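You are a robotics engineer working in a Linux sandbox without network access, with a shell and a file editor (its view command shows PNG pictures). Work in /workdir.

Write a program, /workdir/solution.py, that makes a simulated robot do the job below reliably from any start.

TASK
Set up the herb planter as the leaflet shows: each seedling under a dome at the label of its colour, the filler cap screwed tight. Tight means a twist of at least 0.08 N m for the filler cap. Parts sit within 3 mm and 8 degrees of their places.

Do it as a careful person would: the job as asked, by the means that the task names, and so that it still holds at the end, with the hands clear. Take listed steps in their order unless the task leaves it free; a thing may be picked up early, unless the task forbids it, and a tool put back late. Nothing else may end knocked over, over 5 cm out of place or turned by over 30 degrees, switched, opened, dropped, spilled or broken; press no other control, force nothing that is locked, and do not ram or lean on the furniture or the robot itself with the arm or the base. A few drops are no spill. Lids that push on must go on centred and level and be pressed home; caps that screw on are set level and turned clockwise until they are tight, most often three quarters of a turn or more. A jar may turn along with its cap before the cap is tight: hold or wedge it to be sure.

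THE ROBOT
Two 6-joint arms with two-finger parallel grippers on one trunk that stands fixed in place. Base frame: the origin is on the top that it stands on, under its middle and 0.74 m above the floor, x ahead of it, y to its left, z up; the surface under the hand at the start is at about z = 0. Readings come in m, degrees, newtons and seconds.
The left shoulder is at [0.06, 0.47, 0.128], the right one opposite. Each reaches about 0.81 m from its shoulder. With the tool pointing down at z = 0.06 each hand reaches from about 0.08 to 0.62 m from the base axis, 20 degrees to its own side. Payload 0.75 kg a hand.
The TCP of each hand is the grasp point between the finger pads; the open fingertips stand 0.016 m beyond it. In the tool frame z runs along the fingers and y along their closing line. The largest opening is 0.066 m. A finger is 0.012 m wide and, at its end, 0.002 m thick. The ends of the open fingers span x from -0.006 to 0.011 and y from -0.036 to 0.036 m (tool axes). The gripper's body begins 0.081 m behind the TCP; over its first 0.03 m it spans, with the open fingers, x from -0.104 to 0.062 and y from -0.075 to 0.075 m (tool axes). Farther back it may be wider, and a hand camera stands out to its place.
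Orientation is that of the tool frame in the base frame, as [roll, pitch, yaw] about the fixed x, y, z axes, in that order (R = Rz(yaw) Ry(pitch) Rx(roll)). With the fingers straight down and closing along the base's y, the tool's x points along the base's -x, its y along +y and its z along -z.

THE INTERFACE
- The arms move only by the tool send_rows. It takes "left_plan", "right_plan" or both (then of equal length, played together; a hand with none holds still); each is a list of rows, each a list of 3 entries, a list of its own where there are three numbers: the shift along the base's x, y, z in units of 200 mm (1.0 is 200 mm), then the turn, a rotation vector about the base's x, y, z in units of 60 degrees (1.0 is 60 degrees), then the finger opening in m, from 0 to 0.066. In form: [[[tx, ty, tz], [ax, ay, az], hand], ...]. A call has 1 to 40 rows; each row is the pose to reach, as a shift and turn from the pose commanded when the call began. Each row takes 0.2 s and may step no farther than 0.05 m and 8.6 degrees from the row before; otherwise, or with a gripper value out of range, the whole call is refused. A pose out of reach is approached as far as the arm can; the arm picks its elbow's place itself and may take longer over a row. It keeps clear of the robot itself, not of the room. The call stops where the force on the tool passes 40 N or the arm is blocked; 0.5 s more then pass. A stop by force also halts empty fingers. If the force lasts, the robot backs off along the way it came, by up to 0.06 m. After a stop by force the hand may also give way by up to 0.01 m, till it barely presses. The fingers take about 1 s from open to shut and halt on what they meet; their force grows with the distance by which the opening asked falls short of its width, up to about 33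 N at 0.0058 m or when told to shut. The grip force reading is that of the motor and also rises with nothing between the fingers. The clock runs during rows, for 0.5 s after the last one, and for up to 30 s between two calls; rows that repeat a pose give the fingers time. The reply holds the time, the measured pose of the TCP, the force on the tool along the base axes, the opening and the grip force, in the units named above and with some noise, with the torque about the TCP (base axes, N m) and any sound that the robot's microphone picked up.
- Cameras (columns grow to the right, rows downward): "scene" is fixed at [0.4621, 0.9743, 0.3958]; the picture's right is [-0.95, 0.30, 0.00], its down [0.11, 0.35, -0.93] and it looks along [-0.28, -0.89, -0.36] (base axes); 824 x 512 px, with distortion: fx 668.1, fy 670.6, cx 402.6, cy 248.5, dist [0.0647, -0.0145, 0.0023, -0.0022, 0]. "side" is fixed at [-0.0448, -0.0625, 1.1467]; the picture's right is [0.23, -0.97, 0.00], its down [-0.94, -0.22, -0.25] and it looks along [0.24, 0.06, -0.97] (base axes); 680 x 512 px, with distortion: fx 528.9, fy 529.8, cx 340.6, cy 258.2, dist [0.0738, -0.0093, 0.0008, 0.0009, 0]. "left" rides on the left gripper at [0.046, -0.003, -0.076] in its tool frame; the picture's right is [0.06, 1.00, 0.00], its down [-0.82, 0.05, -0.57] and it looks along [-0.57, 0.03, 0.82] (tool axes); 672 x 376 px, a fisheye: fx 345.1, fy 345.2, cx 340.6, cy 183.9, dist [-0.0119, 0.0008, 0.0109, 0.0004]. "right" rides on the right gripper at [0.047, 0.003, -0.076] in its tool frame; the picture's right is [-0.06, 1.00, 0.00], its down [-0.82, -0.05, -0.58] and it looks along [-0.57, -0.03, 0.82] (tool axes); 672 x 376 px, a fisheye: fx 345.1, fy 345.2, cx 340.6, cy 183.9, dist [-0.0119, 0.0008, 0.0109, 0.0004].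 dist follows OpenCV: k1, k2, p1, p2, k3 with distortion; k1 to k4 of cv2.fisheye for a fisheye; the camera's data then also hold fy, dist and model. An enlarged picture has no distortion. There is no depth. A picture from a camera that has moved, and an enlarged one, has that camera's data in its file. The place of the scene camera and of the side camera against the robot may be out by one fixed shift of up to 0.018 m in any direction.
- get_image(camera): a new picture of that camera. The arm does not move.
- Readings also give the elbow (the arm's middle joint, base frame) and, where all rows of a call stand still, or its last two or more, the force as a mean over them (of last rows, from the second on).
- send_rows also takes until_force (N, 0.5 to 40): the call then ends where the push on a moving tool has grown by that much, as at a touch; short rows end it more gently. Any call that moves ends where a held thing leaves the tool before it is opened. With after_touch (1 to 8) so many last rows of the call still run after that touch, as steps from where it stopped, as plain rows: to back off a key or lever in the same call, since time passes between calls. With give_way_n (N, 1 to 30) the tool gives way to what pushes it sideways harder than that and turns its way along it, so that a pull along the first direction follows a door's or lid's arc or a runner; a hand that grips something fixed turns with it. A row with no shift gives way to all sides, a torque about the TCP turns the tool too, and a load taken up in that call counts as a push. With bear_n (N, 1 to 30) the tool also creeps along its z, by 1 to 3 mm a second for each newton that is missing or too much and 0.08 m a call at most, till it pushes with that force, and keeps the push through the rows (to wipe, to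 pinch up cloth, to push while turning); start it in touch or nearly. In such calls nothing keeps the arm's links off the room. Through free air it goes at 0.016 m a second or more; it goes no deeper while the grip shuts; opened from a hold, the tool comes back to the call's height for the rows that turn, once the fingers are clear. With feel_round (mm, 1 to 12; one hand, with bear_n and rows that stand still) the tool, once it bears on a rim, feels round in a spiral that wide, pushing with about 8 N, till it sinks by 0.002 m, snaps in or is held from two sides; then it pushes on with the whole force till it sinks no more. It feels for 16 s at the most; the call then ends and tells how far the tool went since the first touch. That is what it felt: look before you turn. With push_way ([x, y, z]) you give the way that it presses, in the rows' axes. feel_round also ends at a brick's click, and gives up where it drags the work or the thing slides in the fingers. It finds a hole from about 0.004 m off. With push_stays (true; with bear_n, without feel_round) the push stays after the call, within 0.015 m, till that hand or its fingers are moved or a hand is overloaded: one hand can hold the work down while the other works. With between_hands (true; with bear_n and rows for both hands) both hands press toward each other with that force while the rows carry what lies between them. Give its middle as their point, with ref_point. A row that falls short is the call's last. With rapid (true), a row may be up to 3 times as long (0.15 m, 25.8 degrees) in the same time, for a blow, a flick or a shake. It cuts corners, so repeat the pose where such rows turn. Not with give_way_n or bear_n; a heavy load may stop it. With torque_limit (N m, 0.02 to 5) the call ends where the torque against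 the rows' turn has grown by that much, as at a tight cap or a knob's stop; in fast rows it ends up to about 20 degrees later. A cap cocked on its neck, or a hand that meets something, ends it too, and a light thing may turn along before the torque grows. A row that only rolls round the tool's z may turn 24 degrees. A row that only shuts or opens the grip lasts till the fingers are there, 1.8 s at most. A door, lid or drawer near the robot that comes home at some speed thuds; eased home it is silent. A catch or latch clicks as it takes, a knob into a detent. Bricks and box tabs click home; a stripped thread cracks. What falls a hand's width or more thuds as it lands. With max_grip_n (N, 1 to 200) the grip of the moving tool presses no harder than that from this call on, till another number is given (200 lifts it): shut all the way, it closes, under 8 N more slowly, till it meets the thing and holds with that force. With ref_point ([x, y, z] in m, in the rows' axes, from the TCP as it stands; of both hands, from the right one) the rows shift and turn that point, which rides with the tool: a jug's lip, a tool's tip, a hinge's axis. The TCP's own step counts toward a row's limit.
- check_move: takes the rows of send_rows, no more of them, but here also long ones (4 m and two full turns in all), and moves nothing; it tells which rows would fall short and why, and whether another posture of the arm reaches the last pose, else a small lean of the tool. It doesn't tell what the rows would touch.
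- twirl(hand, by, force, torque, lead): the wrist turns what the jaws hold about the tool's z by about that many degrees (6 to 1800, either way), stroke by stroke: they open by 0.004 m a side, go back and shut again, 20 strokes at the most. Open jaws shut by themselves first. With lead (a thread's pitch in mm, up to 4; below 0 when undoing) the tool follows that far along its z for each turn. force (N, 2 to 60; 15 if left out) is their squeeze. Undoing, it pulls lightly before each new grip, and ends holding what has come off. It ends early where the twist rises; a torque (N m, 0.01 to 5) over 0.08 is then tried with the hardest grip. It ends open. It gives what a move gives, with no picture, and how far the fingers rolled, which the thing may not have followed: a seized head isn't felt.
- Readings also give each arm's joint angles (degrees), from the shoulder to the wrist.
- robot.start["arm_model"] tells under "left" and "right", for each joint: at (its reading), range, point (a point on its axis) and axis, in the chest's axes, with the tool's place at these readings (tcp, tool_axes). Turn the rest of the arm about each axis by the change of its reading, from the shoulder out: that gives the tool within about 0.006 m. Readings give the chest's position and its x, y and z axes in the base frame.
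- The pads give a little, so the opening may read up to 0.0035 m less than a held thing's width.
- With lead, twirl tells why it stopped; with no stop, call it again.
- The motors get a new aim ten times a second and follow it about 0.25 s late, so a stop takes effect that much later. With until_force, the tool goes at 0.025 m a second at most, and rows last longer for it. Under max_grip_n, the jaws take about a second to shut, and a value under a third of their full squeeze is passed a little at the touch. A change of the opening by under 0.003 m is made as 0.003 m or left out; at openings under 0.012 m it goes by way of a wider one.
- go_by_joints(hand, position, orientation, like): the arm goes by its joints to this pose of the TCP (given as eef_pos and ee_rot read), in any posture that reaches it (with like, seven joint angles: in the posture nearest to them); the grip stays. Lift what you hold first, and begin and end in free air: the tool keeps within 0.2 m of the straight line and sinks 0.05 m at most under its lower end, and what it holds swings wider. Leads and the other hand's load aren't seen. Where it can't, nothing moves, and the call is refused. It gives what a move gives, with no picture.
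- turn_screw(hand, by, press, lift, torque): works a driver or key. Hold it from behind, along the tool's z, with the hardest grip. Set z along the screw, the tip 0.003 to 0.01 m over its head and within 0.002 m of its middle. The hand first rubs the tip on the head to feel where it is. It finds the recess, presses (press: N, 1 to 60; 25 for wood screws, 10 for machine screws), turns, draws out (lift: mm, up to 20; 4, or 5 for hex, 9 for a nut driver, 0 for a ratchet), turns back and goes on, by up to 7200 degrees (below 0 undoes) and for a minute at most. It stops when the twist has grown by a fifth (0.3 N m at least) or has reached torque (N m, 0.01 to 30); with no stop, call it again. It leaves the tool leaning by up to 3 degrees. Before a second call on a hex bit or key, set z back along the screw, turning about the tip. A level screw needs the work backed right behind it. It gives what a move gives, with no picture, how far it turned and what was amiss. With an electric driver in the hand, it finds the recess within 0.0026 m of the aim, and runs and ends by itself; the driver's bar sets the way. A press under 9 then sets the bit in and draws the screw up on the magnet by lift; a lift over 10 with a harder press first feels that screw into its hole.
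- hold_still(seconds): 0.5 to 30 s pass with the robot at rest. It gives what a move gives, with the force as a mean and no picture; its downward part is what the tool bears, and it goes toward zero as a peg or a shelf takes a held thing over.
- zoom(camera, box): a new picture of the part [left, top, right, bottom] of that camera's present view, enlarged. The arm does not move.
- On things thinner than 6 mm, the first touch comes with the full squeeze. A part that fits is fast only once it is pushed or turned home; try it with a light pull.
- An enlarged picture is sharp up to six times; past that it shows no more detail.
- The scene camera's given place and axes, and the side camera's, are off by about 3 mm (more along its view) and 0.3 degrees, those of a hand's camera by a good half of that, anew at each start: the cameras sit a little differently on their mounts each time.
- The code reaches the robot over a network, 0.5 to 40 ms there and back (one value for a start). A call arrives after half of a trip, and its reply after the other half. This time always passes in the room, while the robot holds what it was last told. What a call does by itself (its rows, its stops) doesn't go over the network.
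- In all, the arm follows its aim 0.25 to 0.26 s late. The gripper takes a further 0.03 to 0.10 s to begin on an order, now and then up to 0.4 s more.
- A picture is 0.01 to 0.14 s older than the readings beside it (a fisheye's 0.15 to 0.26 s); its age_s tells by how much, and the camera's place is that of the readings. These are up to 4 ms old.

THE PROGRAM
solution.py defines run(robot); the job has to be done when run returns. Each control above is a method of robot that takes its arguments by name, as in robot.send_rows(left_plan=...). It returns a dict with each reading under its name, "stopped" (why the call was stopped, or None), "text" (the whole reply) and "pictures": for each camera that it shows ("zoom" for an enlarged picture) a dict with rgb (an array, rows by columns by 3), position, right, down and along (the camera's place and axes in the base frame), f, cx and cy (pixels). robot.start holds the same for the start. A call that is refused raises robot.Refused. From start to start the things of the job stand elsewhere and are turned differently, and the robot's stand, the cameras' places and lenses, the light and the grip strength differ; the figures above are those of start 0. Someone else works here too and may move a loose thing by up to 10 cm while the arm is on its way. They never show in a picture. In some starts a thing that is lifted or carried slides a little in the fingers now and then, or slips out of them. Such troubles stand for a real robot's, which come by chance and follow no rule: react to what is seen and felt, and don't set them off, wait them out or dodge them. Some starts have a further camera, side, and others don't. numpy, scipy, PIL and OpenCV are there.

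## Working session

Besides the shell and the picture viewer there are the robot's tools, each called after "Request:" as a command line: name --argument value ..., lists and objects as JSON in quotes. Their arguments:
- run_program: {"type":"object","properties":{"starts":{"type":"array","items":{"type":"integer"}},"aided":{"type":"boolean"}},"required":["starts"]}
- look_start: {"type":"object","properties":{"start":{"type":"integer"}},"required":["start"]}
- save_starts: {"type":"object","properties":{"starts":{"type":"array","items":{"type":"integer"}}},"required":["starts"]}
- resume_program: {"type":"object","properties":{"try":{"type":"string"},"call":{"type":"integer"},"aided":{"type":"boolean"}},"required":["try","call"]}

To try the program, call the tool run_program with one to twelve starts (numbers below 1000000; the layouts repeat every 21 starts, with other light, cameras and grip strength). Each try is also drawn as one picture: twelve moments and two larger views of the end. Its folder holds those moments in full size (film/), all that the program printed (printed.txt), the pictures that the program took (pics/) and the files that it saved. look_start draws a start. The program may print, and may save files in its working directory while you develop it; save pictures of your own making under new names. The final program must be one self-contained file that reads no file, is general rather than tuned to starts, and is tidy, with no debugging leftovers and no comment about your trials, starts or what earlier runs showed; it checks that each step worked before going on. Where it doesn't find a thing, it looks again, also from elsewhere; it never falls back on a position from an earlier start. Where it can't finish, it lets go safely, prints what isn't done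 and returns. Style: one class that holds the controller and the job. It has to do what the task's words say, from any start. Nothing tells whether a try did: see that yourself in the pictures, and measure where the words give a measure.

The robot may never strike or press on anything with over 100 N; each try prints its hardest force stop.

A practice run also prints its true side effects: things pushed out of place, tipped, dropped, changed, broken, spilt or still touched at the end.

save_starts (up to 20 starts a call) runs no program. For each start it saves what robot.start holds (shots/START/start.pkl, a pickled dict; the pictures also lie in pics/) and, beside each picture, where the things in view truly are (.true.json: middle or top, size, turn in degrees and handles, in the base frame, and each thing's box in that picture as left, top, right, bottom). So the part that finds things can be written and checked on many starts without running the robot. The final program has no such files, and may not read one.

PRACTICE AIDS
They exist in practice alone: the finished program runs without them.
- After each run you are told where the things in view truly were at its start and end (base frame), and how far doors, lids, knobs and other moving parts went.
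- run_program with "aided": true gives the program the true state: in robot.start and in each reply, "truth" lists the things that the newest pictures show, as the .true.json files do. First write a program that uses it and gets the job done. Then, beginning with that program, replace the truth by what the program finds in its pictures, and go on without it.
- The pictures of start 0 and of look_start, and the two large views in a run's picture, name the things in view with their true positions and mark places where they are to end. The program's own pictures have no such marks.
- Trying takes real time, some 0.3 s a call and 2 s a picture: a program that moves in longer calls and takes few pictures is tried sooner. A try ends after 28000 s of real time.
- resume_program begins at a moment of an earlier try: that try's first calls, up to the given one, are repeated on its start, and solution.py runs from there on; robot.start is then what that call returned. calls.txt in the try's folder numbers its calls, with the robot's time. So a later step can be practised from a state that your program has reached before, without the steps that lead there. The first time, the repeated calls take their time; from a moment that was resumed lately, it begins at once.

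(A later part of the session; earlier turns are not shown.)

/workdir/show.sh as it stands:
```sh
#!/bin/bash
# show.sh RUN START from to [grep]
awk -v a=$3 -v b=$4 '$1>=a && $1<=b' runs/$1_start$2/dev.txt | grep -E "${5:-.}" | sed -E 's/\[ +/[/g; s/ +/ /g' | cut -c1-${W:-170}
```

View /workdir/runs/039_start164/film.png

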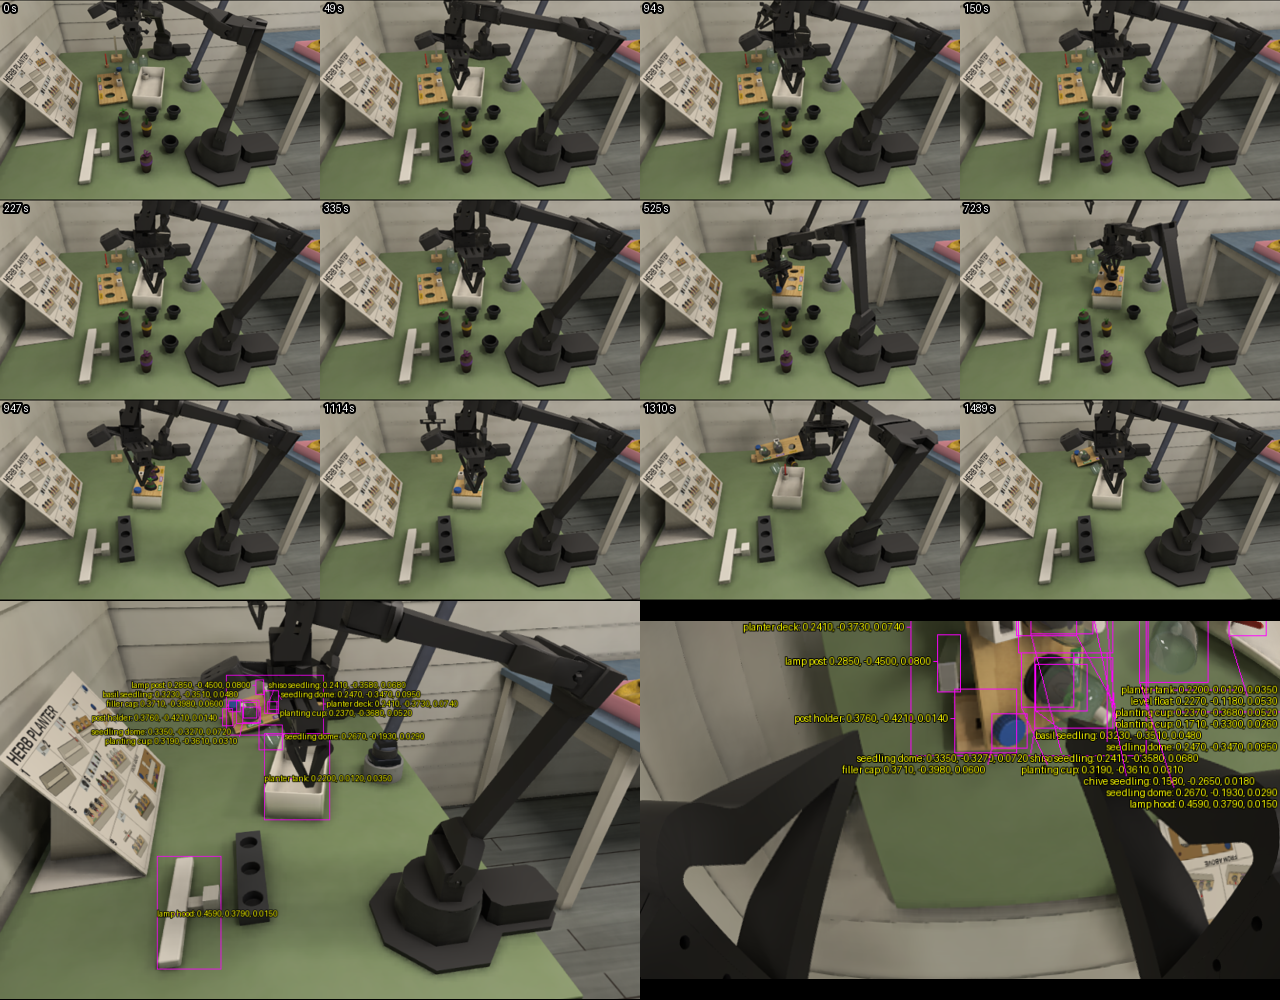

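```bash
cd /workdir && W=200 ./show.sh 039 164 428 476
```

```text
 428 1095 1038 look right tcp [191.83 -62.40 189.54]
 428 1095 1038 deck True sh 0.96 len 258 shown 0.49 chi 0.4 d [0.41 -0.01 -0.12] [0.11 0.05 -0.07] 
 428 1095 1038 cup 2 False sh 0.41 len 8 shown 0.15 chi 2.1 d [-0.56 0.51 0.24] [-0.24 -0.21 -0.01] 
 428 1095 1038 cap True sh 0.98 len 24 shown 0.84 chi 0.5 d [-0.04 0.25 0.23] [0.08 -0.02 -0.02] 
 428 1095 1038 dome 1 True sh 0.76 len 58 shown 0.92 chi 0.1 d [0.06 -0.04 -0.02] [0.07 0.02 0.00] 
 428 1095 1039 dome 2 True sh 0.83 len 84 shown 1.00 chi 14.3 d [2.19 0.34 0.46] [0.55 -1.22 0.01] 
 428 1095 1039 dome 3 True sh 0.86 len 94 shown 0.92 chi 0.7 d [-0.66 0.02 0.04] [-0.00 -0.07 -0.00] 
 428 1095 1039 DONE dome 3 [-0.94 0.02 0.05] [-0.01 -0.11 -0.03] None
 428 1095 1039 STATE before post 428
 428 1095 1039 PLAN post right lean -15 w 12 z 137 cost 1.3 None
 430 1108 1045 travel right miss [0.14 -0.55 0.38 -0.16 -0.21 0.14] q [-0.96 -6.03 103.31 16.82 85.39 -92.64]
 431 1108 1046 look right tcp [384.08 -417.97 202.49]
 431 1108 1046 post True sh 0.97 len 84 shown 0.43 chi 0.7 d [-0.43 -0.23 0.30] [-0.06 -0.05 -0.15] 
 431 1108 1046 stand True sh 1.00 len 20 shown 0.19 chi 0.2 d [-0.17 -0.04 -0.20] [-0.03 0.00 0.02] 
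 432 1110 1048 grip right 0.0320 width 31.8
 433 1112 1048 steer right free miss [-0.10 0.64 0.19] rot [-0.02 -0.01 0.53] z 186.4
 434 1112 1050 look right tcp [382.46 -418.53 186.23]
 434 1112 1050 post True sh 0.96 len 97 shown 0.51 chi 1.6 d [-0.01 -0.83 0.55] [-0.14 -0.04 0.03] 
 434 1112 1050 stand True sh 1.00 len 27 shown 0.24 chi 0.4 d [0.17 0.27 -0.17] [-0.05 0.00 0.04] 
 435 1114 1051 steer right touch miss [0.14 0.41 -2.98] rot [-0.42 -0.03 0.03] z 154.8
 436 1115 1052 steer right touch miss [0.15 -0.09 -0.71] rot [0.07 0.05 0.33] z 154.8
 437 1118 1054 grip right 0.0000 width 10.7
 438 1120 1056 steer right free miss [-0.75 0.94 0.01] rot [0.12 -0.25 -0.20] z 200.7
 440 1132 1065 travel right miss [-0.00 0.40 -0.26 -0.28 -0.04 0.40] q [64.07 24.29 47.32 4.78 95.58 -11.75]
 441 1132 1067 look right tcp [266.30 1.96 277.49]
 441 1132 1067 deck True sh 0.73 len 42 shown 0.13 chi 0.2 d [-0.44 -0.15 0.04] [0.00 0.00 -0.07] 
 441 1132 1067 dome 1 True sh 0.97 len 47 shown 0.74 chi 1.8 d [1.08 0.09 -0.21] [0.19 -0.45 0.01] 
 441 1132 1067 dome 2 True sh 0.93 len 17 shown 0.19 chi 8.8 d [-1.12 -0.35 0.55] [0.07 -0.17 -0.04] 
 441 1132 1068 post True sh 0.93 len 107 shown 0.55 chi 0.8 d [-1.20 -0.16 -0.51] [0.04 0.67 0.43] 
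 442 1134 1069 steer right free miss [-0.65 -0.66 2.15] rot [0.10 -0.16 0.21] z 266.8
 443 1134 1071 look right tcp [268.72 4.48 264.62]
 443 1134 1071 deck True sh 0.72 len 42 shown 0.12 chi 0.1 d [-0.19 -0.06 -0.18] [0.03 -0.03 -0.02] 
 443 1134 1071 dome 1 True sh 0.92 len 43 shown 0.67 chi 2.4 d [0.91 0.24 -0.20] [0.21 -0.36 -0.00] 
 443 1134 1071 dome 2 True sh 0.80 len 22 shown 0.25 chi 4.4 d [-0.66 -0.29 0.36] [0.12 -0.04 -0.03] 
 443 1134 1071 post True sh 0.92 len 108 shown 0.57 chi 4.2 d [-0.28 -0.46 -0.35] [0.02 0.17 0.28] 
 443 1134 1071 doubt deck post 1.14
 445 1148 1082 travel left miss [-0.26 0.19 0.19 0.21 -0.05 -0.17] q [-91.07 2.07 110.32 61.57 54.25 84.13]
 446 1148 1083 look left tcp [199.02 40.61 198.74]
 446 1148 1084 deck True sh 0.99 len 277 shown 0.40 chi 1.9 d [-0.86 0.14 0.34] [0.05 -0.02 0.13] 
 446 1148 1084 hood True sh 0.94 len 14 shown 0.13 chi 0.1 d [-0.22 -0.02 -0.18] [0.04 -0.03 -0.04] 
 446 1148 1084 cup 1 False sh 0.00 len 0 shown 0.13 chi 0.0 d [0.02 -0.07 -0.01] [0.02 0.01 0.00] 
 446 1148 1084 dome 1 True sh 0.86 len 33 shown 0.41 chi 4.5 d [-0.54 0.42 0.04] [0.36 -0.53 -0.01] 
 446 1148 1084 dome 2 True sh 0.81 len 91 shown 1.00 chi 10.7 d [-0.64 -1.01 0.57] [-0.69 0.69 -0.01] 
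 446 1148 1084 dome 3 True sh 0.86 len 29 shown 0.34 chi 3.7 d [-0.91 -0.56 0.16] [-0.46 0.41 -0.02] 
 446 1148 1084 post True sh 0.79 len 37 shown 0.37 chi 139.7 d [6.19 13.10 -1.12] [5.11 -1.45 -3.67] 
 447 1148 1086 look left zoom tcp [198.89 40.35 198.44]
 447 1148 1086 deck True sh 0.82 len 89 shown 0.11 chi 5.8 d [0.70 -0.53 0.05] [-0.19 -0.06 -0.02] 
 447 1148 1087 dome 2 True sh 0.73 len 94 shown 0.53 chi 6.5 d [-0.24 -0.42 -0.45] [-0.45 0.52 0.00] 
 447 1148 1087 post True sh 0.83 len 69 shown 0.45 chi 28.7 d [-2.03 -7.82 9.66] [-3.71 0.16 -6.90] 
 447 1148 1087 doubt deck post 0.91
 449 1165 1109 travel left miss [-0.21 0.27 0.06 0.26 0.21 -0.01] q [-88.02 -15.07 121.30 41.53 45.75 -67.59]
 450 1165 1110 look left tcp [172.44 101.79 210.15]
 450 1165 1110 deck True sh 0.89 len 67 shown 0.15 chi 1.0 d [-0.17 0.49 0.32] [0.01 0.07 0.17] 
 450 1165 1110 cup 3 True sh 0.89 len 16 shown 0.15 chi 0.2 d [-0.04 0.15 0.07] [-0.10 -0.01 0.01] 
 450 1165 1110 cap True sh 1.00 len 19 shown 0.49 chi 0.2 d [-0.08 -0.17 -0.03] [0.03 -0.11 0.02] 
 450 1165 1111 dome 1 True sh 0.92 len 58 shown 0.52 chi 0.6 d [-0.11 0.38 -0.15] [0.03 -0.07 -0.03] 
 450 1165 1111 dome 2 True sh 0.90 len 64 shown 0.69 chi 0.5 d [-0.31 -0.17 -0.03] [0.03 0.09 -0.00] 
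 450 1165 1111 dome 3 True sh 0.83 len 57 shown 0.82 chi 17.7 d [-0.24 -0.73 -1.49] [-0.19 -0.35 -0.04] 
 450 1165 1111 post True sh 0.82 len 90 shown 0.86 chi 5.1 d [-0.47 -2.07 2.24] [-0.57 -0.34 3.35] 
 451 1165 1113 look left zoom tcp [172.16 101.65 210.05]
 451 1165 1113 deck True sh 0.68 len 51 shown 0.06 chi 9.0 d [-0.39 0.54 0.57] [0.08 0.01 -0.14] 
 451 1165 1114 dome 1 True sh 0.97 len 33 shown 0.15 chi 0.1 d [-0.04 -0.03 0.09] [0.09 -0.05 0.00] 
 451 1165 1114 dome 2 True sh 0.96 len 128 shown 0.50 chi 0.8 d [-0.01 0.16 0.06] [-0.07 0.15 0.00] 
 451 1165 1115 post True sh 0.78 len 57 shown 0.34 chi 13.1 d [-1.54 -1.99 1.25] [-0.11 0.00 4.48] 
 451 1165 1115 doubt deck post 0.57
 451 1165 1115 doubt deck post 0.57
 452 1168 1118 steer right free miss [-1.43 1.70 -0.75] rot [-0.09 0.11 -0.34] z 249.8
 453 1170 1121 steer right free miss [-1.43 1.60 -0.94] rot [0.01 0.10 -0.35] z 249.8
 454 1171 1123 steer right free miss [-1.11 1.29 -0.95] rot [-0.14 0.00 -0.15] z 249.8
 455 1172 1126 steer right free miss [-1.09 0.09 -1.17] rot [-0.13 0.30 -0.14] z 249.8
 456 1174 1129 steer right free miss [-0.89 0.29 -1.06] rot [-0.14 0.20 -0.15] z 249.8
 457 1175 1132 steer right free miss [-0.71 1.00 0.27] rot [-0.04 -0.00 -0.15] z 249.8
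 457 1175 1132 OVER post deck [0.80 0.94 29.73 -0.00 -0.00 -0.16] | 
 458 1176 1134 steer right touch miss [-0.64 0.86 -1.27] rot [-0.01 0.18 -0.01] z 241.5
 458 1176 1134 lower post 0.0217 0.0230
 459 1178 1137 steer right touch miss [-0.36 0.71 -3.32] rot [-0.01 0.27 0.03] z 233.3
 459 1178 1137 lower post 0.0135 0.0168
 460 1180 1139 steer right touch miss [0.15 0.16 -7.24] rot [-0.19 0.97 0.10] z 225.0
 460 1180 1139 lower post 0.0052 0.0125
 460 1180 1139 WIGGLE post 0.9000
 461 1185 1148 lower post 0.0052 0.0125
 461 1185 1148 WIGGLE post 1.8000
 462 1190 1158 lower post 0.0052 0.0121
 463 1192 1162 steer right touch miss [-1.81 -0.99 7.55] rot [0.02 -0.92 0.03] z 264.8
 463 1192 1162 TROUBLE the post does not go home
 464 1195 1165 grip right 0.0000 width 11.0
 465 1197 1170 steer right touch miss [0.42 0.14 0.11] rot [0.28 -0.27 0.17] z 296.4
 467 1207 1185 travel left miss [-0.03 -0.01 0.17 -0.07 -0.17 -0.12] q [-7.78 -24.86 100.50 -0.51 104.27 -9.41]
 468 1211 1192 travel right miss [0.13 -0.87 -0.12 -0.05 0.12 0.63] q [63.27 24.74 50.75 6.31 92.63 -15.02]
 469 1211 1194 look right tcp [270.08 5.23 256.20]
 469 1211 1194 deck False sh 0.37 len 28 shown 0.14 chi 21.5 d [-1.21 -1.61 3.07] [-0.44 1.00 -0.02] 
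 469 1211 1195 dome 1 True sh 0.90 len 36 shown 0.57 chi 15.7 d [1.26 -3.02 0.28] [-0.01 -0.11 0.22] 
 469 1211 1195 dome 2 False sh 0.62 len 23 shown 0.35 chi 13.8 d [-1.35 -0.29 0.80] [0.04 -0.22 -0.05] 
 469 1211 1195 deck False sh 0.58 len 32 shown 0.11 chi 1.0 d [1.69 -0.77 0.03] [-0.09 -0.05 0.56] 
 469 1211 1195 dome 1 True sh 0.92 len 37 shown 0.57 chi 2.4 d [1.68 -0.03 3.13] [0.30 0.20 0.10] 
 469 1211 1195 dome 2 False sh 0.59 len 22 shown 0.35 chi 16.8 d [-1.75 0.35 0.56] [-0.06 -0.46 0.23] 
 469 1211 1195 deck True sh 0.80 len 29 shown 0.08 chi 0.2 d [2.08 0.43 0.81] [-0.07 0.06 0.45] 
 469 1211 1195 dome 1 True sh 0.97 len 39 shown 0.56 chi 4.3 d [0.76 1.70 5.12] [0.49 0.29 0.48] 
 469 1211 1195 dome 2 False sh 0.59 len 22 shown 0.34 chi 20.5 d [-1.65 0.03 1.29] [-0.02 -1.17 0.23] 
 469 1211 1196 post True sh 0.72 len 92 shown 0.62 chi 2.6 d [0.39 1.43 1.79] [0.34 -0.09 -1.59] 
 470 1214 1202 steer right free miss [-3.80 1.65 1.60] rot [-0.24 -0.02 -0.36] z 254.2
 471 1216 1205 steer right free miss [-3.40 1.95 1.51] rot [-0.19 -0.11 -0.55] z 254.2
 472 1217 1207 steer right free miss [-3.30 1.64 1.32] rot [-0.09 -0.12 -0.56] z 254.2
 473 1217 1209 look right tcp [270.55 0.58 252.93]
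 473 1217 1209 deck False sh 0.46 len 39 shown 0.16 chi 34.2 d [6.60 6.40 2.81] [0.01 0.62 2.37] 
 473 1217 1209 cup 1 True sh 0.61 len 15 shown 0.23 chi 2.4 d [2.70 0.05 -0.08] [0.04 0.20 -0.07] 
 473 1217 1209 dome 1 False sh 0.94 len 39 shown 0.60 chi 32.5 d [3.42 1.16 0.35] [-0.09 0.07 0.04] 
 473 1217 1209 dome 2 False sh 0.56 len 22 shown 0.36 chi 26.9 d [-2.84 1.18 0.45] [-0.22 -0.74 0.40] 
 473 1217 1209 deck False sh 0.50 len 41 shown 0.15 chi 14.6 d [4.54 6.44 4.15] [0.12 0.36 2.35] 
 473 1217 1210 cup 1 False sh 0.53 len 10 shown 0.18 chi 0.6 d [1.29 -2.05 -0.39] [-0.03 -0.09 0.21] 
 473 1217 1210 dome 1 True sh 0.94 len 40 shown 0.60 chi 2.8 d [3.99 1.39 0.95] [-0.11 -0.26 -0.01] 
 473 1217 1210 dome 2 False sh 0.48 len 14 shown 0.25 chi 1.4 d [0.06 -1.77 0.26] [0.04 -0.01 -1.08] 
 473 1217 1210 deck False sh 0.56 len 42 shown 0.14 chi 4.7 d [1.87 5.32 5.74] [0.14 0.59 2.47] 
 473 1217 1211 dome 1 True sh 0.94 len 39 shown 0.60 chi 1.2 d [1.59 0.51 3.04] [-0.54 -0.07 -0.30] 
 473 1217 1211 dome 2 False sh 0.44 len 13 shown 0.26 chi 1.1 d [-0.32 -1.17 0.50] [-0.06 -0.32 -0.75] 
 473 1217 1211 post True sh 0.69 len 82 shown 0.57 chi 15.8 d [3.69 1.31 -0.67] [0.56 -1.69 0.69] 
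 473 1217 1211 doubt deck post 3.71
 474 1226 1226 travel left miss [0.09 -0.08 -0.23 0.07 0.35 -0.15] q [-42.49 -11.39 120.49 -45.91 46.71 70.64]
 475 1226 1227 look left tcp [272.33 137.80 195.50]
 475 1226 1227 deck False sh 0.35 len 33 shown 0.26 chi 2.8 d [5.19 -0.75 0.83] [0.04 -0.07 0.03] 
 475 1226 1228 dome 1 False sh 0.70 len 58 shown 0.64 chi 48.8 d [1.43 -0.79 5.08] [1.22 -0.43 0.50] 
 475 1226 1228 dome 2 False sh 0.44 len 26 shown 0.70 chi 2.2 d [1.87 3.66 1.17] [0.25 -0.09 0.62] 
 475 1226 1228 dome 3 False sh 0.48 len 17 shown 0.59 chi 4.9 d [5.40 12.06 0.76] [0.06 -0.00 2.67] 
 475 1226 1228 deck False sh 0.24 len 42 shown 0.25 chi 22.0 d [-1.45 2.72 9.24] [0.55 -0.58 0.22] 
 475 1226 1229 dome 1 False sh 0.62 len 51 shown 0.63 chi 21.2 d [0.38 -0.21 7.07] [1.49 -1.27 0.71] 
 475 1226 1229 dome 2 False sh 0.59 len 37 shown 0.73 chi 13.1 d [5.19 3.15 7.58] [0.50 -0.77 0.34] 
 475 1226 1229 dome 3 False sh 0.47 len 16 shown 0.58 chi 3.0 d [3.88 11.77 1.55] [0.13 -0.11 2.44] 
 475 1226 1229 deck False sh 0.93 len 99 shown 0.24 chi 156.4 d [2.89 4.69 15.61] [2.95 -4.57 2.14] 
 475 1226 1230 dome 1 True sh 0.69 len 57 shown 0.64 chi 10.5 d [0.31 0.12 7.39] [1.82 -1.86 1.23] 
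 475 1226 1231 dome 2 True sh 0.75 len 42 shown 0.65 chi 17.9 d [0.91 3.33 2.27] [1.49 -0.43 1.81] 
 475 1226 1231 dome 3 False sh 0.40 len 13 shown 0.57 chi 1.2 d [0.00 0.56 0.79] [-0.25 -0.13 0.19] 
 475 1226 1231 post True sh 0.94 len 108 shown 0.88 chi 5.7 d [-1.61 -5.44 -3.10] [-0.62 -0.12 1.79] 
 475 1226 1231 TROUBLE the tank is not where it was
 476 1231 1238 grip right 0.0000 width 11.0
```

```bash
cd /workdir && cat pv.py; python3 pv.py 3 0.65 039:164:441 039:164:443 039:164:446 039:164:447 039:164:450 039:164:451 039:164:469 039:164:473 039:164:475
```

```text
# pv.py cols scale RUN:START:CALL[:x0,y0,x1,y1] ...   -> tmp/m.jpg
import sys,glob,cv2,numpy as np
cols,sc=int(sys.argv[1]),float(sys.argv[2]); ims=[]
for a in sys.argv[3:]:
    r,k,n,*box=a.split(':'); f=min(glob.glob(f'/workdir/runs/{r}_start{k}/v/*.jpg'),key=lambda f:abs(int(f[-8:-4])-int(n)))
    im=cv2.imread(f)
    if box: x0,y0,x1,y1=map(int,box[0].split(',')); im=im[y0:y1,x0:x1]
    W,H=int(1344*sc),int(752*sc); z=min(W/im.shape[1],H/im.shape[0]); im=cv2.resize(im,None,fx=z,fy=z,interpolation=cv2.INTER_AREA if z<1 else cv2.INTER_CUBIC)[:H,:W]
    t=np.zeros((H,W,3),np.uint8); t[:im.shape[0],:im.shape[1]]=im; cv2.putText(t,f'{k}:{int(f[-8:-4])}',(W-90,20),0,.6,(255,255,0),2); ims.append(t)
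while len(ims)%cols: ims.append(ims[0]*0)
cv2.imwrite('/workdir/tmp/m.jpg',np.vstack([np.hstack(ims[i:i+cols]) for i in range(0,len(ims),cols)]),[cv2.IMWRITE_JPEG_QUALITY,88])
```

```bash
cd /workdir && python3 pv.py 2 0.6 039:164:443 039:164:446 039:164:447 039:164:450 039:164:451 039:164:475
```

```text
(no output)
```

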